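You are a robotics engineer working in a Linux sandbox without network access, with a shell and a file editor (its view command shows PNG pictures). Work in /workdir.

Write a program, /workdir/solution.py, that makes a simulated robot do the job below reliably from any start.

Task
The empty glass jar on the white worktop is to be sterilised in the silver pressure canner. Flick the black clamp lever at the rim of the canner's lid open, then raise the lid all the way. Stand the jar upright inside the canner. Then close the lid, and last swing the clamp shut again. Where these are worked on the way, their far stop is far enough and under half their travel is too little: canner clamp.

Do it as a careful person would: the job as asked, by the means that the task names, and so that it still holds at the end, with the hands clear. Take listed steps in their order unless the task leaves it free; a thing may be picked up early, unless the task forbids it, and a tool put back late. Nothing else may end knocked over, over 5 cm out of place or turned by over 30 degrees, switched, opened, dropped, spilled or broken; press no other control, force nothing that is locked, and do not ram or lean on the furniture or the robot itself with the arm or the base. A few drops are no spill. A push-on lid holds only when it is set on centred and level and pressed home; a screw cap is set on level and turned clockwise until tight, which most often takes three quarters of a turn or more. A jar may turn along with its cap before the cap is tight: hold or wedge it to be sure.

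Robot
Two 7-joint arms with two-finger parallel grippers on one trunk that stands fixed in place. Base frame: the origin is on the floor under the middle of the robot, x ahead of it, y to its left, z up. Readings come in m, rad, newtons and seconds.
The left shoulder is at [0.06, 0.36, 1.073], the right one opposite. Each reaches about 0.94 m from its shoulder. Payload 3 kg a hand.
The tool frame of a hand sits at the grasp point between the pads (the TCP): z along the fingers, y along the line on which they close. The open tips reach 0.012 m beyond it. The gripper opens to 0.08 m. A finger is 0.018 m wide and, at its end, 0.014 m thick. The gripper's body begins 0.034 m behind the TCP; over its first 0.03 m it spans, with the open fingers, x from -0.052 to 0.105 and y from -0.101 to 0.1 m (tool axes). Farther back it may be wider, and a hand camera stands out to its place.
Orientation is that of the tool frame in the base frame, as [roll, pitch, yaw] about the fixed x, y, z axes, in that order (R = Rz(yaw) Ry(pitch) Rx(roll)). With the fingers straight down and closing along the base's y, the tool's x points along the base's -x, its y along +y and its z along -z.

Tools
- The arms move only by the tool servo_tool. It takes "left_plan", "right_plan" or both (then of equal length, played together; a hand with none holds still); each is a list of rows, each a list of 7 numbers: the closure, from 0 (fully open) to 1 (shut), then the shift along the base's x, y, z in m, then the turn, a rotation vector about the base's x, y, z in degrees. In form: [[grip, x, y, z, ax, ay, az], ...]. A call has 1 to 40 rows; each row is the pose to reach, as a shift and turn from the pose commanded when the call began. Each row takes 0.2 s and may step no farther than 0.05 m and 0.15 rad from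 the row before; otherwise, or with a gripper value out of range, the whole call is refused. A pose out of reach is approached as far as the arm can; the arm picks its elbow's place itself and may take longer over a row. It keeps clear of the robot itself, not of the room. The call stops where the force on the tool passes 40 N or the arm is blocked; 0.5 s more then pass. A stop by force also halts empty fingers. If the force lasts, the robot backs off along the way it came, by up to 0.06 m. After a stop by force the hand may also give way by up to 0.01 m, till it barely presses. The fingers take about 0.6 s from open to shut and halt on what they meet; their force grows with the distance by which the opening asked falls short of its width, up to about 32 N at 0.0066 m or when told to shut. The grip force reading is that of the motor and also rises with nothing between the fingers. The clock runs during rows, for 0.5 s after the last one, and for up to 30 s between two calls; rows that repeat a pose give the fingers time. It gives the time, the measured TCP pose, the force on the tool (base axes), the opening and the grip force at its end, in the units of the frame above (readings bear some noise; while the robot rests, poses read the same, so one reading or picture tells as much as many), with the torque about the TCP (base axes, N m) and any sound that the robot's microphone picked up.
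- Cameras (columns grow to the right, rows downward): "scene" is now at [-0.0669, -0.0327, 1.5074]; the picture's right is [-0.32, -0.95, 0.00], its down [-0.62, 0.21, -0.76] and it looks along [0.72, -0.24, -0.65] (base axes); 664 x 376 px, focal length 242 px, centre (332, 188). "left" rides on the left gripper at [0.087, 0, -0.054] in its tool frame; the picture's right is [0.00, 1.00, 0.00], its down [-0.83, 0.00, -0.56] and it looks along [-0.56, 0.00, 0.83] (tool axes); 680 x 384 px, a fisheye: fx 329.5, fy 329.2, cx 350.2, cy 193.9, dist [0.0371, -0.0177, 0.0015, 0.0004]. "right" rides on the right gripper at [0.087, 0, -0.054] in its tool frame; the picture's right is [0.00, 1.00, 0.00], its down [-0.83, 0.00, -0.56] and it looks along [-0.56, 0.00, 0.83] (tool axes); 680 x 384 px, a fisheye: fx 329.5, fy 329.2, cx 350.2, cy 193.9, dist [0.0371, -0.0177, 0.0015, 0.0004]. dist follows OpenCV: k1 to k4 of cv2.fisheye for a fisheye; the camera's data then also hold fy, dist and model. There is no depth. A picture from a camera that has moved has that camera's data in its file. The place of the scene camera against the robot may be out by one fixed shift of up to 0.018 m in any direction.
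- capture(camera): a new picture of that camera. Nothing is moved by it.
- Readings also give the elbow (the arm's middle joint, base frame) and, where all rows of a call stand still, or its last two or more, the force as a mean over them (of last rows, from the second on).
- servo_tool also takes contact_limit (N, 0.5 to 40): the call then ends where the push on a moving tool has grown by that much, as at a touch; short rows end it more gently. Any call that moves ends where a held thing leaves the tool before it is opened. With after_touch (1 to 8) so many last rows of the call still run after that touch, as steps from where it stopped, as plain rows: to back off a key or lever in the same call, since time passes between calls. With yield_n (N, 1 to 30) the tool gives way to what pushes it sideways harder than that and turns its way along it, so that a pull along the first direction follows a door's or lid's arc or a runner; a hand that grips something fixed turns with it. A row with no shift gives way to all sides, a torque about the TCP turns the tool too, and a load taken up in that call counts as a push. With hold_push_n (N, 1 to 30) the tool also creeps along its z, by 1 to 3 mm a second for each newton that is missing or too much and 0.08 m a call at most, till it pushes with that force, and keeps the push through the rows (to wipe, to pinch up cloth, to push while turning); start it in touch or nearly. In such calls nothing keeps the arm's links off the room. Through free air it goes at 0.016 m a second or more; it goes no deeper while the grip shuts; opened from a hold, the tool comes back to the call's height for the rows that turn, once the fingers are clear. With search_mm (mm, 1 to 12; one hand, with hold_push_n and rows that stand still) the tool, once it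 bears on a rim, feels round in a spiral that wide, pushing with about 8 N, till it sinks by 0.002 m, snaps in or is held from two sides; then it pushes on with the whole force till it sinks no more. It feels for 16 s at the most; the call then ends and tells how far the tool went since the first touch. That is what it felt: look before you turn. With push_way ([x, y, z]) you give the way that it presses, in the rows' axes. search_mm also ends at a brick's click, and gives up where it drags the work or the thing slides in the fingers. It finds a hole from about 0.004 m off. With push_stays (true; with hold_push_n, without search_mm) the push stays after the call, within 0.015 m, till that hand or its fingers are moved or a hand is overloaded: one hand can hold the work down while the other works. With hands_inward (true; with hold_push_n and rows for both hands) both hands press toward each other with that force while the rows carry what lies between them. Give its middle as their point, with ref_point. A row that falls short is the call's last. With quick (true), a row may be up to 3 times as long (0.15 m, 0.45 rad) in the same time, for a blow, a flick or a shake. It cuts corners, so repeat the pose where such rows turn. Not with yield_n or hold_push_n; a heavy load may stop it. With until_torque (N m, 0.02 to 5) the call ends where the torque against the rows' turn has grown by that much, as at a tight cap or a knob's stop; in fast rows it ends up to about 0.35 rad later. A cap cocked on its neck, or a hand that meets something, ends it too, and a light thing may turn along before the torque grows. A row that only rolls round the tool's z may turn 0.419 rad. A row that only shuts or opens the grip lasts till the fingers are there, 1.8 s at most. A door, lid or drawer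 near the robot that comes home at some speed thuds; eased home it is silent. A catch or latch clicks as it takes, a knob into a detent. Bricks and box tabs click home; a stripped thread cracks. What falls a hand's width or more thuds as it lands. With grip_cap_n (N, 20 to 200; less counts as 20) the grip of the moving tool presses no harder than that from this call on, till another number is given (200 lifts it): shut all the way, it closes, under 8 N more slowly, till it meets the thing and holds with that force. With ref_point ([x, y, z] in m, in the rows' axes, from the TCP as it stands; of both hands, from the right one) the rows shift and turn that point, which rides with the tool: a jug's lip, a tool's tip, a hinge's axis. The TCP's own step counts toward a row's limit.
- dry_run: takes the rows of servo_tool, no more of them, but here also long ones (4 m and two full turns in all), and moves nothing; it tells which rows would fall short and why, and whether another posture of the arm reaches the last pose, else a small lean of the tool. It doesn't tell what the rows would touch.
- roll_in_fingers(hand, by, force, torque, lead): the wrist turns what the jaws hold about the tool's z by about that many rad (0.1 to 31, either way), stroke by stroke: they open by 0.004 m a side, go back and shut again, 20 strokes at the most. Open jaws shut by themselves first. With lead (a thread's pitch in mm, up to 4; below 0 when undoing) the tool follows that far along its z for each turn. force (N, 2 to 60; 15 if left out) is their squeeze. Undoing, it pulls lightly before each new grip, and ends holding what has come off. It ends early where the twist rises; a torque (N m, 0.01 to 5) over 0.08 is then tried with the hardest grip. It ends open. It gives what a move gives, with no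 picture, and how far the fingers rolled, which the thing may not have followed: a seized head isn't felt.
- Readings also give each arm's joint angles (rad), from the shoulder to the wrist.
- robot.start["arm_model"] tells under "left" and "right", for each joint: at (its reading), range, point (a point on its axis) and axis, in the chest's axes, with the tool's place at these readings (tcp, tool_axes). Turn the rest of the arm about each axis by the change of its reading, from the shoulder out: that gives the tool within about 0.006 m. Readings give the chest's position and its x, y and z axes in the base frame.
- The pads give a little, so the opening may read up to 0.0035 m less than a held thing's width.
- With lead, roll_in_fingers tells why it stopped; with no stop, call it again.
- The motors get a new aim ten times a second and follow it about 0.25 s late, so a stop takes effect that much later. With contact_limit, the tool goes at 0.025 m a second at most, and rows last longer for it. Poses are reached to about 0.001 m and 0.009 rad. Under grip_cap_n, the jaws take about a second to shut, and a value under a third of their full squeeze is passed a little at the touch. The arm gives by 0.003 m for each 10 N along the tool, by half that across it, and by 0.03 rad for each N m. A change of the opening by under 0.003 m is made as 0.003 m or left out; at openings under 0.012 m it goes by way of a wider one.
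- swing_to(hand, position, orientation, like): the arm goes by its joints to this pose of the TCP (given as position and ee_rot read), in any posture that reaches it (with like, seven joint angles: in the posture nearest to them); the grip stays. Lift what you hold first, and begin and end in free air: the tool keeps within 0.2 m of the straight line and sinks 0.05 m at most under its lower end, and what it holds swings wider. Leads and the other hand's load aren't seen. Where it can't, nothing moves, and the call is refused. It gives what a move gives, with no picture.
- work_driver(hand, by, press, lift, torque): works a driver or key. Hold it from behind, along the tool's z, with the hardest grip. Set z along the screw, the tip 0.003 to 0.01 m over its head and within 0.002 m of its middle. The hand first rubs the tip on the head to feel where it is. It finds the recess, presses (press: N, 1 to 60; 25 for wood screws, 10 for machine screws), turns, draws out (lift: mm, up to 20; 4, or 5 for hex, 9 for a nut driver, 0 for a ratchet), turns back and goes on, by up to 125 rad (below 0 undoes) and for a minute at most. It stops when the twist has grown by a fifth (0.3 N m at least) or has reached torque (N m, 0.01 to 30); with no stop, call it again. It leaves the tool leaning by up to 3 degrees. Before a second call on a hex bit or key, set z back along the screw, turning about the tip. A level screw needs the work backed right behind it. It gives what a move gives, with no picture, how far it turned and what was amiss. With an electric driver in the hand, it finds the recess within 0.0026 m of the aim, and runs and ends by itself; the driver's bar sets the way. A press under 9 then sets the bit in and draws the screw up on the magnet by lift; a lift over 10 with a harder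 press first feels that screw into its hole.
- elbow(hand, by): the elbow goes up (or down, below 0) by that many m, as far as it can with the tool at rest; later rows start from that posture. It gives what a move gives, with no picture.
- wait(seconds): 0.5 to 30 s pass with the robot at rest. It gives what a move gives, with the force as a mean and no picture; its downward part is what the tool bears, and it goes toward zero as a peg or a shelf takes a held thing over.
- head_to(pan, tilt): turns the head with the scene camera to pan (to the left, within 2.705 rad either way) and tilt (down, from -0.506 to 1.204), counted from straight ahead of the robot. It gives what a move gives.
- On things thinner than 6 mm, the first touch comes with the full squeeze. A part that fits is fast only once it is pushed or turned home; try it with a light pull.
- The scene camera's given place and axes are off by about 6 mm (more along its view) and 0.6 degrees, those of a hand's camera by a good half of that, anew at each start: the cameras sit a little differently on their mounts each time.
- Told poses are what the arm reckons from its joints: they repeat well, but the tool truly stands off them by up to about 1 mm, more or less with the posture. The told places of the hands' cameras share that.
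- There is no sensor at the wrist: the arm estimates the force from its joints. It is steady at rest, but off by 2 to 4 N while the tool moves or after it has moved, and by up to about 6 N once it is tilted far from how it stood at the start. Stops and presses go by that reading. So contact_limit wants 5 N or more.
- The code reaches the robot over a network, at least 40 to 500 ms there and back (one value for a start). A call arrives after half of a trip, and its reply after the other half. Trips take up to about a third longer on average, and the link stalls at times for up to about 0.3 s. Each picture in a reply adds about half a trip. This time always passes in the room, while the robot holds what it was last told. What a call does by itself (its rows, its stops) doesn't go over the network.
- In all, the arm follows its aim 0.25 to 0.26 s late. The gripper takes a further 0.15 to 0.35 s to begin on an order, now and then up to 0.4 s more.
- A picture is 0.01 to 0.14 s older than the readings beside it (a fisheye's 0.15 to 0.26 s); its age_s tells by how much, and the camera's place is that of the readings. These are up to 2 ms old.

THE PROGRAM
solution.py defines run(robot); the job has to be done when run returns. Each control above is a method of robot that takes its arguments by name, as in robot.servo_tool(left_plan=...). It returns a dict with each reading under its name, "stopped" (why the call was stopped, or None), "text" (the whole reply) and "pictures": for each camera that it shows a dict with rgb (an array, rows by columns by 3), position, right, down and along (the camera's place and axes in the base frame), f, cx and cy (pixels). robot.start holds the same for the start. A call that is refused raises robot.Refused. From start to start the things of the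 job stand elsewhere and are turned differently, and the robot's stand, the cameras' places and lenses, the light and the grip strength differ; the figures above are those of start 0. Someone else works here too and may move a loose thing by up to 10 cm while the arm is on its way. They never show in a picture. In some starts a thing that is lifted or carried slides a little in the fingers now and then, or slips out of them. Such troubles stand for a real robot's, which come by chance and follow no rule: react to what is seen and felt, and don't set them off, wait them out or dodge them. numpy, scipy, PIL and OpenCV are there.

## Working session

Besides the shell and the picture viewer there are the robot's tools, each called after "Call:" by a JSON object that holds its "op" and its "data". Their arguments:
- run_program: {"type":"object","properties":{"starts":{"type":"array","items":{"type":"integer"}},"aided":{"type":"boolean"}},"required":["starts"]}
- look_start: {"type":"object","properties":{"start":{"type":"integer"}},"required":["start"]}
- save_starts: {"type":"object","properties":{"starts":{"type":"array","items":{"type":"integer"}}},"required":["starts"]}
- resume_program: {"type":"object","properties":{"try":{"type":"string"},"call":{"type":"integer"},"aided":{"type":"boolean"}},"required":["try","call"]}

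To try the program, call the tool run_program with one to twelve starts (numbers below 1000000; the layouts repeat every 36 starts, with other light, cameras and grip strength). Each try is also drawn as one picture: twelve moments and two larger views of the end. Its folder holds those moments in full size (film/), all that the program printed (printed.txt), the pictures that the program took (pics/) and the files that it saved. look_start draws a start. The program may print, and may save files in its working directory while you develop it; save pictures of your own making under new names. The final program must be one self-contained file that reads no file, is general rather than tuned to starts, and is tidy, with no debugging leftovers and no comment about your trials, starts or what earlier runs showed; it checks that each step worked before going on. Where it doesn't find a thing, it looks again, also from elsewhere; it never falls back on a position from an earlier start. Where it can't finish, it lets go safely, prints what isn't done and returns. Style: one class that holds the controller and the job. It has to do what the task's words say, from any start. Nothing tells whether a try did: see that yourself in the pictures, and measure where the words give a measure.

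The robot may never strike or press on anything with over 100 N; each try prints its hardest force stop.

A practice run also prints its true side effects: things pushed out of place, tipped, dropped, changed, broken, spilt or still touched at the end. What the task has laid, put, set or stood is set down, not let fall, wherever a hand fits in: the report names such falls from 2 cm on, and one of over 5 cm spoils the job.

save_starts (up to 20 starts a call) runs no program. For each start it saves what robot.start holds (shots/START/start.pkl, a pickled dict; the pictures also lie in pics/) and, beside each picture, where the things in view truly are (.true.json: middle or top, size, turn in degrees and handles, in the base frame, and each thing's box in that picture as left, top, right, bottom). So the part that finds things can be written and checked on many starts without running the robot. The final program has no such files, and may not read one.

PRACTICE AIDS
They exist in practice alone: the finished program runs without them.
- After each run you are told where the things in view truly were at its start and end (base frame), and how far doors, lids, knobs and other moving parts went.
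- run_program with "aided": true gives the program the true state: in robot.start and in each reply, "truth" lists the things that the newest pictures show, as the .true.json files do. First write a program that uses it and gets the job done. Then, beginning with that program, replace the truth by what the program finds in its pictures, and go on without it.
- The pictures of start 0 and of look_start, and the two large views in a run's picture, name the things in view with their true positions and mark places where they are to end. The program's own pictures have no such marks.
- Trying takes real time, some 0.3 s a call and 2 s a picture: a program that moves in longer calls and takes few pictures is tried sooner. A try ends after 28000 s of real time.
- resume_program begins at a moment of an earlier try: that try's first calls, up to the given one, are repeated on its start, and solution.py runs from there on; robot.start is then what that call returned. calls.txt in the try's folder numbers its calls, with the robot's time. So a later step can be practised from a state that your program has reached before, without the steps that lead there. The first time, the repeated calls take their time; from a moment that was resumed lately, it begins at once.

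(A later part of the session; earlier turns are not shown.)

Call:
{"op": "run_program", "data": {"starts": [2,6,8,9,13,14,17,19,20,21,26,32], "aided": true}}

```text
start 2: the program ran to its end; ended at 230 s after 92 calls; force stops 0; side effects: none; picture: runs/012_start2/film.png
truly, at the start (base frame, m): canner clamp middle [0.473, 0.058, 1.094], turned to 0.0 degrees (shut 0.0, open 90.0); canner lid middle [0.6, 0.058, 1.08], turned to -0.0 degrees (shut 0.0, open 100.0); cream jar middle [0.618, -0.178, 0.959], turned -179.0 degrees; mustard tin middle [0.858, -0.212, 1.391], turned -88.0 degrees; baking dresser right door middle [0.789, -0.254, 1.631], turned to 0.0 degrees (shut 0.0, open 105.0); canner vent middle [0.595, -0.002, 1.1], turned to -0.0 degrees (shut 0.0, open 50.0); paprika tin middle [0.857, -0.138, 1.391], turned -76.0 degrees; thyme tin middle [0.856, -0.365, 1.391], turned -90.0 degrees; allspice tin middle [0.859, -0.063, 1.391], turned -81.0 degrees
truly, at the end (base frame, m): canner clamp middle [0.473, 0.057, 1.094], turned to 0.0 degrees (shut 0.0, open 90.0); canner lid middle [0.6, 0.059, 1.08], turned to -0.0 degrees (shut 0.0, open 100.0)
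truly, parts that move: canner clamp turns from 0 (shut) to 90 (open) degrees: 0 at the start, 0 to 90 on the way, 0 at the end; canner lid turns from 0 (shut) to 100 (open) degrees: -0 at the start, -0 to 100 on the way, -0 at the end; baking dresser right door turns from 0 (shut) to 105 (open) degrees: 0 at the start, 0 to 0 on the way, 0 at the end; canner vent turns from 0 (shut) to 50 (open) degrees: -0 at the start, -0 to -0 on the way, 0 at the end; baking right drawer slides from 0 (shut) to 345 (open) mm: 0 at the start, 0 to 0 on the way, 0 at the end; kitchen scale tare button slides from 0 (shut) to 2 (open) mm: -0 at the start, -0 to -0 on the way, -0 at the end; baking left drawer slides from 0 (shut) to 345 (open) mm: 0 at the start, 0 to 0 on the way, 0 at the end
Done: the jar stands in the clamped canner

start 6: the program ran to its end; ended at 227 s after 91 calls; force stops 0; side effects: none; picture: runs/012_start6/film.png
truly, at the start (base frame, m): canner clamp middle [0.523, 0.0, 1.094], turned to 0.0 degrees (shut 0.0, open 90.0); canner lid middle [0.65, 0.0, 1.08], turned to -0.0 degrees (shut 0.0, open 100.0); cream jar middle [0.592, -0.216, 0.959], turned 92.0 degrees
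truly, at the end (base frame, m): canner clamp middle [0.523, 0.001, 1.094], turned to -0.0 degrees (shut 0.0, open 90.0); canner lid middle [0.65, 0.001, 1.08], turned to -0.0 degrees (shut 0.0, open 100.0)
truly, parts that move: canner clamp turns from 0 (shut) to 90 (open) degrees: 0 at the start, 0 to 90 on the way, -0 at the end; canner lid turns from 0 (shut) to 100 (open) degrees: -0 at the start, -0 to 100 on the way, -0 at the end; canner vent turns from 0 (shut) to 50 (open) degrees: -0 at the start, -0 to -0 on the way, 0 at the end; baking right drawer slides from 0 (shut) to 345 (open) mm: 0 at the start, 0 to 0 on the way, 0 at the end; kitchen scale tare button slides from 0 (shut) to 2 (open) mm: -0 at the start, -0 to -0 on the way, -0 at the end; baking dresser left door turns from 0 (shut) to 105 (open) degrees: 0 at the start, 0 to 0 on the way, 0 at the end; baking dresser right door turns from 0 (shut) to 105 (open) degrees: 0 at the start, 0 to 0 on the way, 0 at the end; baking left drawer slides from 0 (shut) to 345 (open) mm: 0 at the start, 0 to 0 on the way, 0 at the end
Done: the jar stands in the clamped canner

start 8: the program ran to its end; ended at 260 s after 102 calls; force stops 0; side effects: none; picture: runs/012_start8/film.png
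truly, at the start (base frame, m): canner clamp middle [0.473, -0.026, 1.094], turned to 0.0 degrees (shut 0.0, open 90.0); canner lid middle [0.6, -0.026, 1.08], turned to -0.0 degrees (shut 0.0, open 100.0); cream jar middle [0.58, -0.277, 0.959], turned 49.0 degrees; canner vent middle [0.595, -0.086, 1.1], turned to -0.0 degrees (shut 0.0, open 50.0); paprika tin middle [0.857, -0.238, 1.391], turned -76.0 degrees; allspice tin middle [0.859, -0.163, 1.391], turned -81.0 degrees; baking dresser right door middle [0.789, -0.354, 1.631], turned to 0.0 degrees (shut 0.0, open 105.0); mustard tin middle [0.858, -0.312, 1.391], turned -88.0 degrees; nutmeg tin middle [0.856, -0.088, 1.391], turned -98.0 degrees
truly, at the end (base frame, m): canner clamp middle [0.474, -0.028, 1.094], turned to 0.0 degrees (shut 0.0, open 90.0); canner lid middle [0.601, -0.026, 1.08], turned to -0.0 degrees (shut 0.0, open 100.0)
truly, parts that move: canner clamp turns from 0 (shut) to 90 (open) degrees: 0 at the start, 0 to 90 on the way, 0 at the end; canner lid turns from 0 (shut) to 100 (open) degrees: -0 at the start, -0 to 100 on the way, -0 at the end; canner vent turns from 0 (shut) to 50 (open) degrees: -0 at the start, -0 to -0 on the way, 0 at the end; baking dresser right door turns from 0 (shut) to 105 (open) degrees: 0 at the start, 0 to 0 on the way, 0 at the end; kitchen scale tare button slides from 0 (shut) to 2 (open) mm: -0 at the start, -0 to -0 on the way, -0 at the end; baking right drawer slides from 0 (shut) to 345 (open) mm: 0 at the start, 0 to 0 on the way, 0 at the end; baking left drawer slides from 0 (shut) to 345 (open) mm: 0 at the start, 0 to 0 on the way, 0 at the end
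Could not stand the jar in the canner yet: the jar is no longer where it was seen
Done: the jar stands in the clamped canner

start 9: the program ran to its end; ended at 215 s after 92 calls; force stops 0; side effects: none; picture: runs/012_start9/film.png
truly, at the start (base frame, m): canner clamp middle [0.473, 0.262, 1.094], turned to 0.0 degrees (shut 0.0, open 90.0); canner lid middle [0.6, 0.262, 1.08], turned to -0.0 degrees (shut 0.0, open 100.0); cream jar middle [0.495, -0.128, 0.959], turned -162.0 degrees
truly, at the end (base frame, m): canner clamp middle [0.475, 0.257, 1.094], turned to 0.0 degrees (shut 0.0, open 90.0); canner lid middle [0.602, 0.26, 1.08], turned to -0.0 degrees (shut 0.0, open 100.0); canner vent middle [0.598, 0.2, 1.1], turned to 0.0 degrees (shut 0.0, open 50.0)
truly, parts that move: canner clamp turns from 0 (shut) to 90 (open) degrees: 0 at the start, 0 to 90 on the way, 0 at the end; canner lid turns from 0 (shut) to 100 (open) degrees: -0 at the start, -0 to 100 on the way, -0 at the end; kitchen scale tare button slides from 0 (shut) to 2 (open) mm: -0 at the start, -0 to -0 on the way, -0 at the end; canner vent turns from 0 (shut) to 50 (open) degrees: -0 at the start, -0 to -0 on the way, 0 at the end; baking left drawer slides from 0 (shut) to 345 (open) mm: 0 at the start, 0 to 0 on the way, 0 at the end; baking dresser left door turns from 0 (shut) to 105 (open) degrees: 0 at the start, 0 to 0 on the way, 0 at the end; baking right drawer slides from 0 (shut) to 345 (open) mm: 0 at the start, 0 to 0 on the way, 0 at the end; sifter crank turns from 0 (shut) to 360 (open) degrees: 0 at the start, 0 to 0 on the way, 0 at the end
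Done: the jar stands in the clamped canner

start 13: the program ran to its end; ended at 282 s after 106 calls; force stops 0; side effects: none; picture: runs/012_start13/film.png
truly, at the start (base frame, m): canner clamp middle [0.524, 0.05, 1.094], turned to 0.0 degrees (shut 0.0, open 90.0); canner lid middle [0.651, 0.05, 1.08], turned to -0.0 degrees (shut 0.0, open 100.0); cream jar middle [0.694, -0.203, 0.959], turned 75.0 degrees; canner vent middle [0.646, -0.01, 1.1], turned to -0.0 degrees (shut 0.0, open 50.0); cinnamon tin middle [0.859, 0.13, 1.391], turned -85.0 degrees; ginger tin middle [0.858, 0.056, 1.391], turned -76.0 degrees
truly, at the end (base frame, m): canner clamp middle [0.525, 0.043, 1.094], turned to 0.0 degrees (shut 0.0, open 90.0); canner lid middle [0.652, 0.048, 1.08], turned to -0.0 degrees (shut 0.0, open 100.0)
truly, parts that move: canner clamp turns from 0 (shut) to 90 (open) degrees: 0 at the start, 0 to 90 on the way, 0 at the end; canner lid turns from 0 (shut) to 100 (open) degrees: -0 at the start, -0 to 100 on the way, -0 at the end; canner vent turns from 0 (shut) to 50 (open) degrees: -0 at the start, -0 to 0.1 on the way, 0 at the end; baking left drawer slides from 0 (shut) to 345 (open) mm: 0 at the start, 0 to 0 on the way, 0 at the end; kitchen scale tare button slides from 0 (shut) to 2 (open) mm: -0 at the start, -0 to -0 on the way, -0 at the end; baking dresser left door turns from 0 (shut) to 105 (open) degrees: 0 at the start, 0 to 0 on the way, 0 at the end; baking right drawer slides from 0 (shut) to 345 (open) mm: 0 at the start, 0 to 0 on the way, 0 at the end
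Could not close the lid yet: the fingers ran into the lid
Could not draw the right hand back: the right hand fell short of its aim
Done: the jar stands in the clamped canner

start 14: the program ran to its end; ended at 230 s after 92 calls; force stops 0; side effects: none; picture: runs/012_start14/film.png
truly, at the start (base frame, m): canner clamp middle [0.473, 0.232, 1.094], turned to 0.0 degrees (shut 0.0, open 90.0); canner lid middle [0.6, 0.232, 1.08], turned to -0.0 degrees (shut 0.0, open 100.0); cream jar middle [0.64, -0.051, 0.959], turned -120.0 degrees
truly, at the end (base frame, m): canner clamp middle [0.473, 0.234, 1.094], turned to 0.0 degrees (shut 0.0, open 90.0); canner lid middle [0.6, 0.233, 1.08], turned to -0.0 degrees (shut 0.0, open 100.0); canner vent middle [0.594, 0.173, 1.1], turned to 0.0 degrees (shut 0.0, open 50.0)
truly, parts that move: canner clamp turns from 0 (shut) to 90 (open) degrees: 0 at the start, 0 to 90 on the way, 0 at the end; canner lid turns from 0 (shut) to 100 (open) degrees: -0 at the start, -0 to 100 on the way, -0 at the end; canner vent turns from 0 (shut) to 50 (open) degrees: -0 at the start, -0 to -0 on the way, 0 at the end; baking left drawer slides from 0 (shut) to 345 (open) mm: 0 at the start, 0 to 0 on the way, 0 at the end; kitchen scale tare button slides from 0 (shut) to 2 (open) mm: -0 at the start, -0 to -0 on the way, -0 at the end; baking dresser left door turns from 0 (shut) to 105 (open) degrees: 0 at the start, 0 to 0 on the way, 0 at the end; baking right drawer slides from 0 (shut) to 345 (open) mm: 0 at the start, 0 to 0 on the way, 0 at the end
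Done: the jar stands in the clamped canner

start 17: the program ran to its end; ended at 236 s after 92 calls; force stops 0; side effects: none; picture: runs/012_start17/film.png
truly, at the start (base frame, m): canner clamp middle [0.473, 0.196, 1.094], turned to 0.0 degrees (shut 0.0, open 90.0); canner lid middle [0.6, 0.196, 1.08], turned to -0.0 degrees (shut 0.0, open 100.0); cream jar middle [0.692, -0.071, 0.959], turned -149.0 degrees; canner vent middle [0.595, 0.136, 1.1], turned to -0.0 degrees (shut 0.0, open 50.0)
truly, at the end (base frame, m): canner clamp middle [0.476, 0.191, 1.094], turned to 0.0 degrees (shut 0.0, open 90.0); canner lid middle [0.603, 0.195, 1.08], turned to -0.0 degrees (shut 0.0, open 100.0)
truly, parts that move: canner clamp turns from 0 (shut) to 90 (open) degrees: 0 at the start, 0 to 90 on the way, 0 at the end; canner lid turns from 0 (shut) to 100 (open) degrees: -0 at the start, -0 to 100 on the way, -0 at the end; canner vent turns from 0 (shut) to 50 (open) degrees: -0 at the start, -0 to -0 on the way, 0 at the end; baking left drawer slides from 0 (shut) to 345 (open) mm: 0 at the start, 0 to 0 on the way, 0 at the end; kitchen scale tare button slides from 0 (shut) to 2 (open) mm: -0 at the start, -0 to -0 on the way, -0 at the end; baking dresser left door turns from 0 (shut) to 105 (open) degrees: 0 at the start, 0 to 0 on the way, 0 at the end; baking right drawer slides from 0 (shut) to 345 (open) mm: 0 at the start, 0 to 0 on the way, 0 at the end
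Done: the jar stands in the clamped canner

start 19: the program ran to its end; ended at 262 s after 92 calls; force stops 0; side effects: none; picture: runs/012_start19/film.png
truly, at the start (base frame, m): canner clamp middle [0.423, 0.271, 1.094], turned to 0.0 degrees (shut 0.0, open 90.0); canner lid middle [0.55, 0.271, 1.08], turned to -0.0 degrees (shut 0.0, open 100.0); cream jar middle [0.554, -0.17, 0.959], turned 14.0 degrees; canner vent middle [0.545, 0.211, 1.1], turned to -0.0 degrees (shut 0.0, open 50.0)
truly, at the end (base frame, m): canner clamp middle [0.423, 0.269, 1.094], turned to 0.0 degrees (shut 0.0, open 90.0); canner lid middle [0.55, 0.27, 1.08], turned to -0.0 degrees (shut 0.0, open 100.0); canner vent middle [0.546, 0.21, 1.1], turned to 0.0 degrees (shut 0.0, open 50.0); kitchen scale tare button middle [0.464, -0.435, 0.919], slid to -0.0 (shut 0.0, open 0.002)
truly, parts that move: canner clamp turns from 0 (shut) to 90 (open) degrees: 0 at the start, 0 to 90 on the way, 0 at the end; canner lid turns from 0 (shut) to 100 (open) degrees: -0 at the start, -0 to 100 on the way, -0 at the end; canner vent turns from 0 (shut) to 50 (open) degrees: -0 at the start, -0 to 0.1 on the way, 0 at the end; kitchen scale tare button slides from 0 (shut) to 2 (open) mm: -0 at the start, -0 to -0 on the way, -0 at the end; baking left drawer slides from 0 (shut) to 345 (open) mm: 0 at the start, 0 to 0 on the way, 0 at the end; baking dresser left door turns from 0 (shut) to 105 (open) degrees: 0 at the start, 0 to 0 on the way, 0 at the end; baking right drawer slides from 0 (shut) to 345 (open) mm: 0 at the start, 0 to 0 on the way, 0 at the end; sifter crank turns from 0 (shut) to 360 (open) degrees: 0 at the start, 0 to 0 on the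 way, 0 at the end
Done: the jar stands in the clamped canner

start 20: the program ran to its end; ended at 217 s after 92 calls; force stops 0; side effects: none; picture: runs/012_start20/film.png
truly, at the start (base frame, m): canner clamp middle [0.423, 0.326, 1.094], turned to 0.0 degrees (shut 0.0, open 90.0); canner lid middle [0.55, 0.326, 1.08], turned to -0.0 degrees (shut 0.0, open 100.0); cream jar middle [0.5, -0.117, 0.959], turned 120.0 degrees; canner vent middle [0.545, 0.266, 1.1], turned to -0.0 degrees (shut 0.0, open 50.0); ginger tin middle [0.808, 0.156, 1.391], turned -76.0 degrees; baking dresser left door middle [0.739, 0.104, 1.631], turned to 0.0 degrees (shut 0.0, open 105.0); mustard tin middle [0.808, -0.212, 1.391], turned -88.0 degrees
truly, at the end (base frame, m): canner clamp middle [0.423, 0.321, 1.094], turned to 0.0 degrees (shut 0.0, open 90.0); canner lid middle [0.55, 0.324, 1.08], turned to -0.0 degrees (shut 0.0, open 100.0); canner vent middle [0.546, 0.264, 1.1], turned to 0.0 degrees (shut 0.0, open 50.0); kitchen scale tare button middle [0.464, -0.385, 0.919], slid to -0.0 (shut 0.0, open 0.002); pressure canner middle [0.546, 0.324, 0.985], turned -89.0 degrees
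truly, parts that move: canner clamp turns from 0 (shut) to 90 (open) degrees: 0 at the start, 0 to 90 on the way, 0 at the end; canner lid turns from 0 (shut) to 100 (open) degrees: -0 at the start, -0 to 100 on the way, -0 at the end; canner vent turns from 0 (shut) to 50 (open) degrees: -0 at the start, -0 to -0 on the way, 0 at the end; baking dresser left door turns from 0 (shut) to 105 (open) degrees: 0 at the start, 0 to 0 on the way, 0 at the end; kitchen scale tare button slides from 0 (shut) to 2 (open) mm: -0 at the start, -0 to -0 on the way, -0 at the end; baking left drawer slides from 0 (shut) to 345 (open) mm: 0 at the start, 0 to 0 on the way, 0 at the end; baking right drawer slides from 0 (shut) to 345 (open) mm: 0 at the start, 0 to 0 on the way, 0 at the end; sifter crank turns from 0 (shut) to 360 (open) degrees: 0 at the start, 0 to 0 on the way, 0 at the end
Done: the jar stands in the clamped canner

start 21: the program ran to its end; ended at 247 s after 91 calls; force stops 0; side effects: none; picture: runs/012_start21/film.png
truly, at the start (base frame, m): canner clamp middle [0.423, -0.013, 1.094], turned to 0.0 degrees (shut 0.0, open 90.0); canner lid middle [0.55, -0.013, 1.08], turned to -0.0 degrees (shut 0.0, open 100.0); cream jar middle [0.516, -0.237, 0.959], turned -112.0 degrees; canner vent middle [0.545, -0.073, 1.1], turned to -0.0 degrees (shut 0.0, open 50.0); cinnamon tin middle [0.808, 0.13, 1.391], turned -85.0 degrees; nutmeg tin middle [0.806, -0.087, 1.391], turned -98.0 degrees; ginger tin middle [0.808, 0.056, 1.391], turned -76.0 degrees; cloves tin middle [0.806, -0.018, 1.391], turned -102.0 degrees; baking dresser right door middle [0.739, -0.354, 1.631], turned to 0.0 degrees (shut 0.0, open 105.0);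 sage tin middle [0.807, -0.389, 1.391], turned -97.0 degrees; baking dresser left door middle [0.739, 0.004, 1.631], turned to 0.0 degrees (shut 0.0, open 105.0); pressure canner middle [0.546, -0.013, 0.985], turned -90.0 degrees
truly, at the end (base frame, m): canner clamp middle [0.423, -0.017, 1.094], turned to 0.0 degrees (shut 0.0, open 90.0); canner lid middle [0.55, -0.013, 1.08], turned to -0.0 degrees (shut 0.0, open 100.0); kitchen scale tare button middle [0.464, -0.485, 0.919], slid to -0.0 (shut 0.0, open 0.002)
truly, parts that move: canner clamp turns from 0 (shut) to 90 (open) degrees: 0 at the start, 0 to 90 on the way, 0 at the end; canner lid turns from 0 (shut) to 100 (open) degrees: -0 at the start, -0 to 100 on the way, -0 at the end; canner vent turns from 0 (shut) to 50 (open) degrees: -0 at the start, -0 to -0 on the way, 0 at the end; baking dresser right door turns from 0 (shut) to 105 (open) degrees: 0 at the start, 0 to 0 on the way, 0 at the end; baking dresser left door turns from 0 (shut) to 105 (open) degrees: 0 at the start, 0 to 0 on the way, 0 at the end; kitchen scale tare button slides from 0 (shut) to 2 (open) mm: -0 at the start, -0 to -0 on the way, -0 at the end; baking right drawer slides from 0 (shut) to 345 (open) mm: 0 at the start, 0 to 0 on the way, 0 at the end; baking left drawer slides from 0 (shut) to 345 (open) mm: 0 at the start, 0 to 0 on the way, 0 at the end
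Done: the jar stands in the clamped canner

start 26: the program ran to its end; ended at 259 s after 110 calls; force stops 0; side effects: none; picture: runs/012_start26/film.png
truly, at the start (base frame, m): canner clamp middle [0.473, 0.282, 1.094], turned to 0.0 degrees (shut 0.0, open 90.0); canner lid middle [0.6, 0.282, 1.08], turned to -0.0 degrees (shut 0.0, open 100.0); cream jar middle [0.6, -0.158, 0.959], turned 108.0 degrees; canner vent middle [0.595, 0.222, 1.1], turned to -0.0 degrees (shut 0.0, open 50.0); cinnamon tin middle [0.859, 0.18, 1.391], turned -85.0 degrees
truly, at the end (base frame, m): canner clamp middle [0.474, 0.279, 1.094], turned to 0.0 degrees (shut 0.0, open 90.0); canner lid middle [0.601, 0.281, 1.08], turned to -0.0 degrees (shut 0.0, open 100.0); canner vent middle [0.597, 0.221, 1.1], turned to 0.0 degrees (shut 0.0, open 50.0)
truly, parts that move: canner clamp turns from 0 (shut) to 90 (open) degrees: 0 at the start, 0 to 90 on the way, 0 at the end; canner lid turns from 0 (shut) to 100 (open) degrees: -0 at the start, -0 to 100 on the way, -0 at the end; canner vent turns from 0 (shut) to 50 (open) degrees: -0 at the start, -0 to -0 on the way, 0 at the end; baking left drawer slides from 0 (shut) to 345 (open) mm: 0 at the start, 0 to 0 on the way, 0 at the end; kitchen scale tare button slides from 0 (shut) to 2 (open) mm: -0 at the start, -0 to -0 on the way, -0 at the end; baking dresser left door turns from 0 (shut) to 105 (open) degrees: 0 at the start, 0 to 0 on the way, 0 at the end; sifter crank turns from 0 (shut) to 360 (open) degrees: 0 at the start, 0 to 0 on the way, 0 at the end; baking right drawer slides from 0 (shut) to 345 (open) mm: 0 at the start, 0 to 0 on the way, 0 at the end
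Could not stand the jar in the canner yet: stopped in row 1 (left hand): the held thing left the tool; the commanded pose is now the measured one
Done: the jar stands in the clamped canner

start 32: the program ran to its end; ended at 287 s after 111 calls; force stops 0; side effects: none; picture: runs/012_start32/film.png
truly, at the start (base frame, m): canner clamp middle [0.423, 0.273, 1.094], turned to 0.0 degrees (shut 0.0, open 90.0); canner lid middle [0.55, 0.273, 1.08], turned to -0.0 degrees (shut 0.0, open 100.0); cream jar middle [0.658, -0.131, 0.959], turned -93.0 degrees; canner vent middle [0.545, 0.213, 1.1], turned to -0.0 degrees (shut 0.0, open 50.0)
truly, at the end (base frame, m): canner clamp middle [0.421, 0.274, 1.094], turned to 0.0 degrees (shut 0.0, open 90.0); canner lid middle [0.548, 0.273, 1.08], turned to -0.0 degrees (shut 0.0, open 100.0); canner vent middle [0.543, 0.213, 1.1], turned to 0.0 degrees (shut 0.0, open 50.0); kitchen scale tare button middle [0.464, -0.435, 0.919], slid to -0.0 (shut 0.0, open 0.002)
truly, parts that move: canner clamp turns from 0 (shut) to 90 (open) degrees: 0 at the start, 0 to 90 on the way, 0 at the end; canner lid turns from 0 (shut) to 100 (open) degrees: -0 at the start, -0 to 100 on the way, -0 at the end; canner vent turns from 0 (shut) to 50 (open) degrees: -0 at the start, -0 to -0 on the way, 0 at the end; kitchen scale tare button slides from 0 (shut) to 2 (open) mm: -0 at the start, -0 to -0 on the way, -0 at the end; baking left drawer slides from 0 (shut) to 345 (open) mm: 0 at the start, 0 to 0 on the way, 0 at the end; baking dresser left door turns from 0 (shut) to 105 (open) degrees: 0 at the start, 0 to 0 on the way, 0 at the end; baking right drawer slides from 0 (shut)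 to 345 (open) mm: 0 at the start, 0 to 0 on the way, 0 at the end; sifter crank turns from 0 (shut) to 360 (open) degrees: 0 at the start, 0 to 0 on the way, 0 at the end
Done: the jar stands in the clamped canner
```

```bash
cd /workdir/dev && python summ.py 012
```

```text
start2 fit>0.59 other<0.39 e1.8 lever 1/0 88/90 89/90 1/0 | jar m0.29 f0.81/1 s0.71/1 s0.57/1 m0.74/4 | rim 0.63/1 | lid 100/100 100/100 | set 1.022 | F9 grip<pinch_edge
start6 fit>0.60 other<0.39 e2.1 lever 0/0 88/90 88/90 -0/-0 | jar m0.27 f0.70/1 s0.73/1 s0.60/0 m0.78/4 | rim 0.66/1 | lid 100/100 100/100 | set 1.021 | F7 !!lower_by_knob<close_lid
start8 fit>0.61 other<0.36 e2.3 lever -1/0 90/90 90/90 0/0 | jar m0.26 f0.81/0 s0.16 m0.27 f0.70/1 s0.69/1 s0.55/1 m0.71/0 | rim 0.66/1 | lid 99.5/100 99.5/100 | set 1.024 | F9 open_lid
       PRINT Could not stand the jar in the canner yet: the jar is no longer where it was seen
start9 fit>0.57 other<0.36 e1.4 lever 1/0 90/90 92/90 2/0 | jar m0.33 f0.83/1 s0.68/1 s0.55/1 m0.75/1 | rim 0.70/2 | lid 99/100 99.5/100 | set 1.022 | F9 lower_by_knob<close_lid
start13 fit>0.58 other<0.34 e2.7 lever 1/0 90/90 91/90 2/0 | jar m0.29 f0.78/2 s0.73/2 s0.67/1 m0.69/2 m0.71/5 | rim 0.59/3 | lid 98.5/100 99/100 98.5/100 | set 1.023 | F8 open_lid
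       PRINT Could not close the lid yet: the fingers ran into the lid
       !!grip<withdraw 172.7 r [0.806, -0.053, 1.239] err [-4.4, -12.5, -8.6] 0.6 F [-1.2, 1.3, 3.0] op 0.0801 0.1 stopped in row 1 (right hand): the arm was blocked (forearm on somethi 
       !!withdraw<let_go 177.2 r [0.415, -0.333, 1.272] err [-4.7, -12.8, -7.6] 0.8 F [-1.0, 1.4, 1.1] op 0.0801 0.1  
       PRINT Could not draw the right hand back: the right hand fell short of its aim
start14 fit>0.55 other<0.36 e1.7 lever 1/0 89/90 89/90 -1/0 | jar m0.31 f0.80/1 s0.76/1 s0.62/1 m0.76/2 | rim 0.63/1 | lid 99/100 99.5/100 | set 1.022 | F7 grip<take_knob
start17 fit>0.53 other<0.35 e3.6 lever 0/0 91/90 92/90 2/0 | jar m0.28 f0.71/2 s0.67/1 s0.51/2 m0.73/1 | rim 0.66/1 | lid 98/100 98.5/100 | set 1.022 | F9 lower_by_knob<close_lid
start19 fit>0.57 other<0.39 e1.8 lever 0/0 90/90 90/90 -0/0 | jar m0.30 f0.87/2 s0.74/0 s0.59/0 m0.76/2 | rim 0.61/2 | lid 99.5/100 100/100 | set 1.022 | F9 open_lid
start20 fit>0.54 other<0.38 e3.2 lever -1/0 89/90 90/90 1/0 | jar m0.31 f0.84/0 s0.76/1 s0.60/2 m0.74/1 | rim 0.60/0 | lid 100/100 99.5/100 | set 1.022 | F9 open_lid
start21 fit>0.59 other<0.37 e1.3 lever 0/0 90/90 91/90 2/0 | jar m0.28 f0.77/1 s0.76/1 s0.60/2 m0.72/3 | rim 0.68/2 | lid 99.5/100 99.5/100 | set 1.022 | F8 lead_by_edge<pass_to_knob
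start26 fit>0.59 other<0.38 e0.9 lever -0/0 89/90 90/90 0/0 | jar m0.30 f0.87/1 s0.77/0 s0.56/1 m0.33 f0.86/2 s0.75/1 s0.59/0 m0.73/1 | rim 0.64/2 | lid 99.5/100 99.5/100 | set 1.022 | F8 open_lid
       !!load_jar<stand_jar 121.0 l [0.6, -0.158, 1.046] err [9.8, 1.1, -163.5] 9.9 F [-0.5, 0.2, 1.7] op 0.0175 0.0 stopped in row 1 (left hand): the held thing left the tool; the comman 
       PRINT Could not stand the jar in the canner yet: stopped in row 1 (left hand): the held thing left the tool; the commanded pose is now the measured one
start32 fit>0.60 other<0.38 e2.6 lever 1/0 89/90 88/90 1/0 | jar m0.33 f0.55/1 s0.63/0 s0.49/2 m0.33 f0.81/3 s0.75/1 s0.58/1 m0.76/5 | rim 0.62/2 | lid 99.5/100 100/100 | set 1.017 1.023 | F10 open_lid
```

```bash
cd /workdir && grep -n "" runs/012_start13/log.txt | sed -n '28,48p;68,100p' | cut -c1-260; echo; grep -n -B8 -A8 "held thing" runs/012_start26/log.txt | cut -c1-200 | sed 's/ q \[.*\]//' | head -24; grep -n "blocked" runs/012_start13/calls.txt | head
```

```text
28:reach_in<take_knob 51.2 l [0.603, 0.049, 1.105] err [0.2, 0.1, -0.1] 0.1 F [0.5, -0.4, 0.3] op 0.0601 0.1 q [0.24, 0.23, 0.31, 1.7, -0.07, 1.23, 0.58]  
29:grip<take_knob 52.9 l [0.603, 0.048, 1.105] err [0.1, -0.2, 0.1] 0.1 F [0.8, -1.7, 0.3] op 0.0335 20.8 q [0.24, 0.23, 0.31, 1.7, -0.07, 1.23, 0.58]  
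30:open_lid 56.6 l [0.642, 0.049, 1.188] err [0.2, -0.2, -0.8] 0.1 F [3.4, -1.5, -6.9] op 0.0335 21.4 q [0.26, 0.35, 0.3, 1.31, -0.1, 1.49, 0.56]  
31:face_edge<open_lid 60.3 r [0.631, -0.104, 1.165] err [0.1, -0.2, -0.1] 0.2 F [0.1, 0.6, 4.1] op 0.0499 0.0 q [-1.11, 1.06, 1.61, 2.05, 0.71, 0.71, -2.92]  
32:take_edge<open_lid 61.2 r [0.631, -0.079, 1.164] err [0.4, -0.0, -0.6] 0.2 F [-1.3, -0.4, 2.6] op 0.0499 0.0 q [-1.05, 1.05, 1.6, 2.04, 0.74, 0.67, -2.94]  
33:reach_in<take_edge 63.4 r [0.629, -0.044, 1.165] err [-0.6, 0.3, -0.4] 0.3 F [-0.1, -0.6, 2.5] op 0.0499 0.1 q [-0.96, 1.06, 1.6, 2.02, 0.75, 0.61, -2.95]  
34:grip<pinch_edge 66.0 r [0.629, -0.044, 1.165] err [-0.7, 0.2, -0.5] 0.4 F [-2.1, 2.8, 1.8] op 0.0135 21.0 q [-0.97, 1.07, 1.6, 2.02, 0.75, 0.6, -2.95]  
35:grip<withdraw 68.0 l [0.643, 0.049, 1.19] err [1.4, 0.1, 1.8] 0.2 F [1.0, -0.7, -0.6] op 0.0634 0.0 q [0.26, 0.35, 0.3, 1.3, -0.1, 1.5, 0.56]  
36:withdraw<open_lid 69.7 l [0.642, 0.049, 1.238] err [-0.1, 0.1, -0.1] 0.2 F [1.3, -0.4, -1.9] op 0.0634 0.1 q [0.28, 0.39, 0.3, 1.12, -0.11, 1.64, 0.56]  
37:park<open_lid 73.8 l [0.33, 0.439, 1.33] err [0.5, -0.7, -0.1] 0.1 F [1.7, 0.2, -0.5] op 0.0634 0.0 q [-0.01, -0.77, -0.14, 2.07, -0.1, 1.84, -0.14]  
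38:grip<lead_by_edge 76.0 r [0.629, -0.044, 1.165] err [-0.6, 0.1, -0.5] 0.1 F [-1.4, 0.7, -0.3] op 0.0221 1.4 q [-0.97, 1.07, 1.6, 2.02, 0.75, 0.6, -2.95]  
39:lead_by_edge<open_lid 81.5 r [0.775, -0.042, 1.25] err [0.2, -0.3, 0.1] 0.2 F [-0.7, 2.3, 3.4] op 0.0216 0.4 q [-0.54, 0.93, 1.27, 1.33, 0.78, 0.86, -1.74]  
40:lead_by_edge<open_lid 82.8 r [0.801, -0.041, 1.249] err [-0.2, -0.0, 0.3] 0.3 F [-0.2, 1.3, 2.9] op 0.0213 0.1 q [-0.43, 0.97, 1.19, 1.17, 0.74, 0.91, -1.54]  
41:!!rest_on_stop<open_lid 85.7 r [0.813, -0.041, 1.247] err [-4.2, -0.1, 1.3] 0.9 F [-1.2, 2.8, 3.4] op 0.0216 0.2 q [-0.37, 0.99, 1.14, 1.07, 0.72, 0.95, -1.43] stopped in row 11 (right hand): the force on the tool changed by as mu 
42:grip<rest_on_stop 87.4 r [0.813, -0.041, 1.247] err [-0.1, 0.1, -0.1] 0.1 F [-0.8, 2.8, 3.0] op 0.0504 0.0 q [-0.37, 0.99, 1.14, 1.07, 0.72, 0.95, -1.43]  
43:rest_on_stop<open_lid 89.5 r [0.789, -0.096, 1.251] err [-0.2, -0.0, -0.3] 0.2 F [1.5, 1.0, 3.3] op 0.0504 0.0 q [-0.7, 0.76, 1.31, 1.56, 0.98, 0.48, -1.62]  
44:   LID 98.5 true 100.0
45:grip<withdraw 91.3 r [0.789, -0.096, 1.251] err [0.0, 0.1, -0.3] 0.2 F [1.7, 1.3, 3.4] op 0.0801 0.0 q [-0.7, 0.76, 1.31, 1.56, 0.98, 0.48, -1.62]  
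46:withdraw<rest_on_stop 94.7 r [0.42, -0.32, 1.28] err [-0.4, -0.3, -0.4] 0.6 F [-0.5, 2.0, 2.7] op 0.0801 0.0 q [-2.36, 0.88, 2.44, 2.26, 0.24, 1.41, -1.34]  
47:swing 101.2 [0.3304, -0.4204, 1.3303] [0.429, -0.843, -0.314, 2.065, -0.244, 1.887, 0.138] None
48:measure_canner 105.5 l [0.548, 0.048, 1.22] err [-0.4, 0.0, -0.5] 0.3 F [1.7, -0.9, -0.6] op 0.0796 0.1 q [0.18, 0.06, 0.41, 1.62, -0.02, 1.47, 0.6]  
68:grip<withdraw 139.8 r [0.648, 0.048, 1.023] err [0.0, 0.0, 0.1] 0.0 F [-1.7, 0.3, 1.7] op 0.0801 0.2 q [0.78, 0.58, -0.23, 1.38, 0.13, 1.19, -1.19]  
69:withdraw<set_down 143.2 r [0.638, 0.047, 1.218] err [0.3, -0.4, -2.0] 0.1 F [-0.2, 1.3, 1.9] op 0.0801 0.0 q [0.73, 0.55, -0.2, 0.92, 0.1, 1.62, -1.16]  
70:park<park_other 147.0 r [0.33, -0.421, 1.329] err [-0.2, -1.0, -1.2] 0.5 F [0.7, 2.7, 0.7] op 0.0801 0.1 q [0.4, -0.84, -0.3, 2.07, -0.23, 1.88, 0.13]  
71:measure_canner 151.3 l [0.543, 0.043, 1.22] err [0.1, -1.0, -0.0] 0.4 F [0.5, -0.9, 1.1] op 0.0796 0.0 q [0.16, 0.05, 0.43, 1.63, -0.02, 1.46, 0.63]  
72:   FIT shut 0.33 [0.654, 0.048, 2.233] err [3.5, 0.9, -0.1] lid 100.0
73:   FIT open 0.82 [0.652, 0.048, 1.933] err [1.8, 0.6, -0.4] lid 100.0
74:   JAR measure_canner score 0.69 [0.646, 0.048] err [-2.1, 0.1] ([0.648, 0.048, 0.965], 0)
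75:park<swing 155.3 l [0.33, 0.441, 1.33] err [-0.1, 0.7, 0.2] 0.4 F [2.5, -1.8, -1.0] op 0.0796 0.1 q [-0.02, -0.76, -0.14, 2.06, -0.1, 1.84, -0.15]  
76:swing 162.4 [0.42, -0.3201, 1.2806] [-2.52, 0.773, 2.524, 2.246, 0.368, 1.461, -1.47] None
77:face_edge<sight_lid 165.9 r [0.79, -0.095, 1.25] err [0.1, 0.2, -0.7] 0.4 F [0.8, 2.8, 2.5] op 0.0499 0.1 q [-0.63, 0.66, 1.17, 1.53, 1.13, 0.59, -1.67]  
78:   LID 99.0 true 100.0
79:take_edge<close_lid 167.8 r [0.809, -0.075, 1.247] err [0.5, 0.3, -0.6] 0.4 F [-0.3, 0.1, 1.9] op 0.0499 0.0 q [-0.41, 0.91, 1.04, 1.12, 0.85, 1.04, -1.5]  
80:reach_in<take_edge 169.9 r [0.812, -0.047, 1.247] err [1.8, -7.1, 0.0] 0.5 F [-1.0, 2.2, 3.0] op 0.0499 0.1 q [-0.34, 0.94, 1.03, 1.07, 0.84, 1.0, -1.49]  
81:reach_in<take_edge 170.9 r [0.812, -0.047, 1.247] err [1.8, -7.1, 0.0] 0.5 F [-1.1, 2.1, 3.1] op 0.0499 0.1 q [-0.34, 0.94, 1.03, 1.07, 0.84, 1.0, -1.49]  
82:PRINT Could not close the lid yet: the fingers ran into the lid
83:!!grip<withdraw 172.7 r [0.806, -0.053, 1.239] err [-4.4, -12.5, -8.6] 0.6 F [-1.2, 1.3, 3.0] op 0.0801 0.1 q [-0.39, 0.91, 1.04, 1.14, 0.86, 0.99, -1.53] stopped in row 1 (right hand): the arm was blocked (forearm on somethi 
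84:!!withdraw<let_go 177.2 r [0.415, -0.333, 1.272] err [-4.7, -12.8, -7.6] 0.8 F [-1.0, 1.4, 1.1] op 0.0801 0.1 q [-2.4, 0.88, 2.44, 2.28, 0.25, 1.42, -1.38]  
85:PRINT Could not draw the right hand back: the right hand fell short of its aim
86:swing 184.2 [0.3302, -0.4199, 1.3304] [0.431, -0.843, -0.312, 2.063, -0.25, 1.888, 0.143] None
87:measure_canner 187.8 l [0.547, 0.045, 1.22] err [-0.1, 0.9, -0.1] 0.3 F [0.9, -0.2, -1.2] op 0.0796 0.2 q [0.16, 0.07, 0.43, 1.61, -0.02, 1.47, 0.63]  
88:   FIT shut 0.33 [0.654, 0.049, 2.233] err [3.8, 1.5, -0.1] lid 100.0
89:   FIT open 0.81 [0.653, 0.048, 1.633] err [2.4, 1.2, -0.7] lid 100.0
90:   JAR measure_canner score 0.71 [0.653, 0.051] err [4.5, 2.7] ([0.648, 0.048, 0.965], 0)
91:park<swing 191.8 l [0.33, 0.44, 1.33] err [-0.5, -0.5, 0.4] 0.0 F [1.2, -1.4, 0.2] op 0.0796 0.1 q [-0.03, -0.77, -0.14, 2.07, -0.1, 1.84, -0.15]  
92:swing 198.1 [0.42, -0.3198, 1.2798] [-2.498, 0.784, 2.513, 2.25, 0.347, 1.452, -1.456] None
93:face_edge<sight_lid 201.6 r [0.79, -0.095, 1.252] err [0.0, -0.0, 0.5] 0.4 F [-0.1, 2.7, 2.2] op 0.0499 0.0 q [-0.65, 0.68, 1.21, 1.53, 1.11, 0.57, -1.67]  
94:   LID 98.5 true 100.0
95:take_edge<close_lid 203.2 r [0.806, -0.075, 1.248] err [-0.9, 0.1, -0.3] 0.5 F [-0.4, 1.5, 2.4] op 0.0499 0.1 q [-0.44, 0.91, 1.08, 1.15, 0.84, 1.02, -1.52]  
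96:reach_in<take_edge 205.3 r [0.81, -0.044, 1.248] err [0.9, -3.7, 0.1] 0.8 F [-2.3, 1.9, 2.7] op 0.0499 0.0 q [-0.36, 0.94, 1.06, 1.09, 0.82, 0.97, -1.5]  
97:grip<lead_by_edge 206.8 r [0.809, -0.043, 1.248] err [-0.4, -3.1, 0.2] 0.5 F [-1.5, 2.2, 3.0] op 0.0211 0.1 q [-0.36, 0.94, 1.06, 1.09, 0.82, 0.98, -1.49]  
98:lead_by_edge<pass_to_knob 211.6 r [0.645, -0.045, 1.188] err [-0.8, -0.4, 0.2] 0.6 F [-0.2, 0.6, 2.0] op 0.0216 0.9 q [-0.93, 0.86, 1.5, 1.91, 0.97, 0.77, -2.86]  
99:lead_by_edge<pass_to_knob 212.9 r [0.629, -0.046, 1.165] err [-0.7, -0.3, 0.2] 0.3 F [-3.1, 3.4, 1.6] op 0.0216 0.9 q [-0.96, 0.91, 1.53, 1.99, 0.96, 0.73, -3.06]  
100:grip<pinch_edge 214.4 r [0.629, -0.046, 1.165] err [-1.0, -0.3, 0.0] 0.5 F [-4.0, 2.5, 3.4] op 0.0133 21.2 q [-0.96, 0.91, 1.53, 1.99, 0.96, 0.73, -3.06]  

55-pick_jar<load_jar 112.2 l [0.589, -0.159, 1.139] err [-0.3, -0.2, -0.6] 0.6 F [0.3, -0.4, 1.9] op 0.08 0.1  
56-pick_jar<load_jar 113.9 l [0.6, -0.159, 1.06] err [0.4, 0.1, -0.2] 0.6 F [-1.7, -2.1, 2.9] op 0.08 0.0  
57-   JAR sight_jar<pick_jar score 0.77 [0.6, -0.158] err [0.2, -0.0] ([0.6, -0.158, 0.959], 0)
58-pick_jar<load_jar 115.1 l [0.6, -0.158, 1.046] err [-0.0, -0.5, 0.6] 0.6 F [-0.6, -1.5, 3.1] op 0.08 0.1  
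59-pick_jar<load_jar 116.9 l [0.6, -0.158, 1.014] err [0.1, -0.1, -0.2] 0.6 F [-1.2, -1.5, 2.4] op 0.08 0.0  
60-   JAR sight_jar<pick_jar score 0.56 [0.601, -0.158] err [0.7, 0.5] ([0.6, -0.158, 0.959], 0)
61-grip<pick_jar 119.3 l [0.6, -0.158, 1.016] err [0.1, -0.3, 1.8] 0.3 F [-0.7, -1.3, 4.6] op 0.0675 43.7  
62-pick_jar<load_jar 120.5 l [0.6, -0.157, 1.045] err [0.2, 0.8, 0.1] 0.2 F [-0.8, 0.2, 1.2] op 0.0583 0.1  
63:!!load_jar<stand_jar 121.0 l [0.6, -0.158, 1.046] err [9.8, 1.1, -163.5] 9.9 F [-0.5, 0.2, 1.7] op 0.0175 0.0 stopped in row 1 (left hand): the held thi
64:PRINT Could not stand the jar in the canner yet: stopped in row 1 (left hand): the held thing left the tool; the commanded pose is now the measured one
65-grip<withdraw 122.4 l [0.599, -0.158, 1.046] err [-0.3, 0.0, 0.0] 0.1 F [-0.4, 0.3, 1.4] op 0.0475 0.1  
66-withdraw<let_go 124.9 l [0.59, -0.158, 1.22] err [0.1, -0.1, 0.4] 0.1 F [0.7, 1.2, 1.3] op 0.0475 0.0  
67-park<let_go 129.1 l [0.33, 0.441, 1.33] err [-0.4, 0.8, -0.5] 0.2 F [-1.3, -0.7, 1.9] op 0.0475 0.2  
68-measure_canner 131.5 l [0.495, 0.279, 1.22] err [0.2, -0.1, 0.0] 0.1 F [-0.1, 1.0, 0.1] op 0.0795 0.0  
69-   FIT shut 0.38 [0.603, 0.281, 2.233] err [2.7, -0.6, 1.1] lid 100.0
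70-   FIT open 0.76 [0.6, 0.281, 0.967] err [-0.3, -0.9, -0.2] lid 100.0
71-   JAR measure_canner score 0.33 [0.578, 0.302] err [-22.3, 459.1] ([0.6, -0.157, 0.959], 0)
72-park<park_other 134.4 l [0.329, 0.44, 1.33] err [-1.0, 0.5, -0.2] 0.1 F [-1.9, -0.1, 0.5] op 0.0795 0.0  
```

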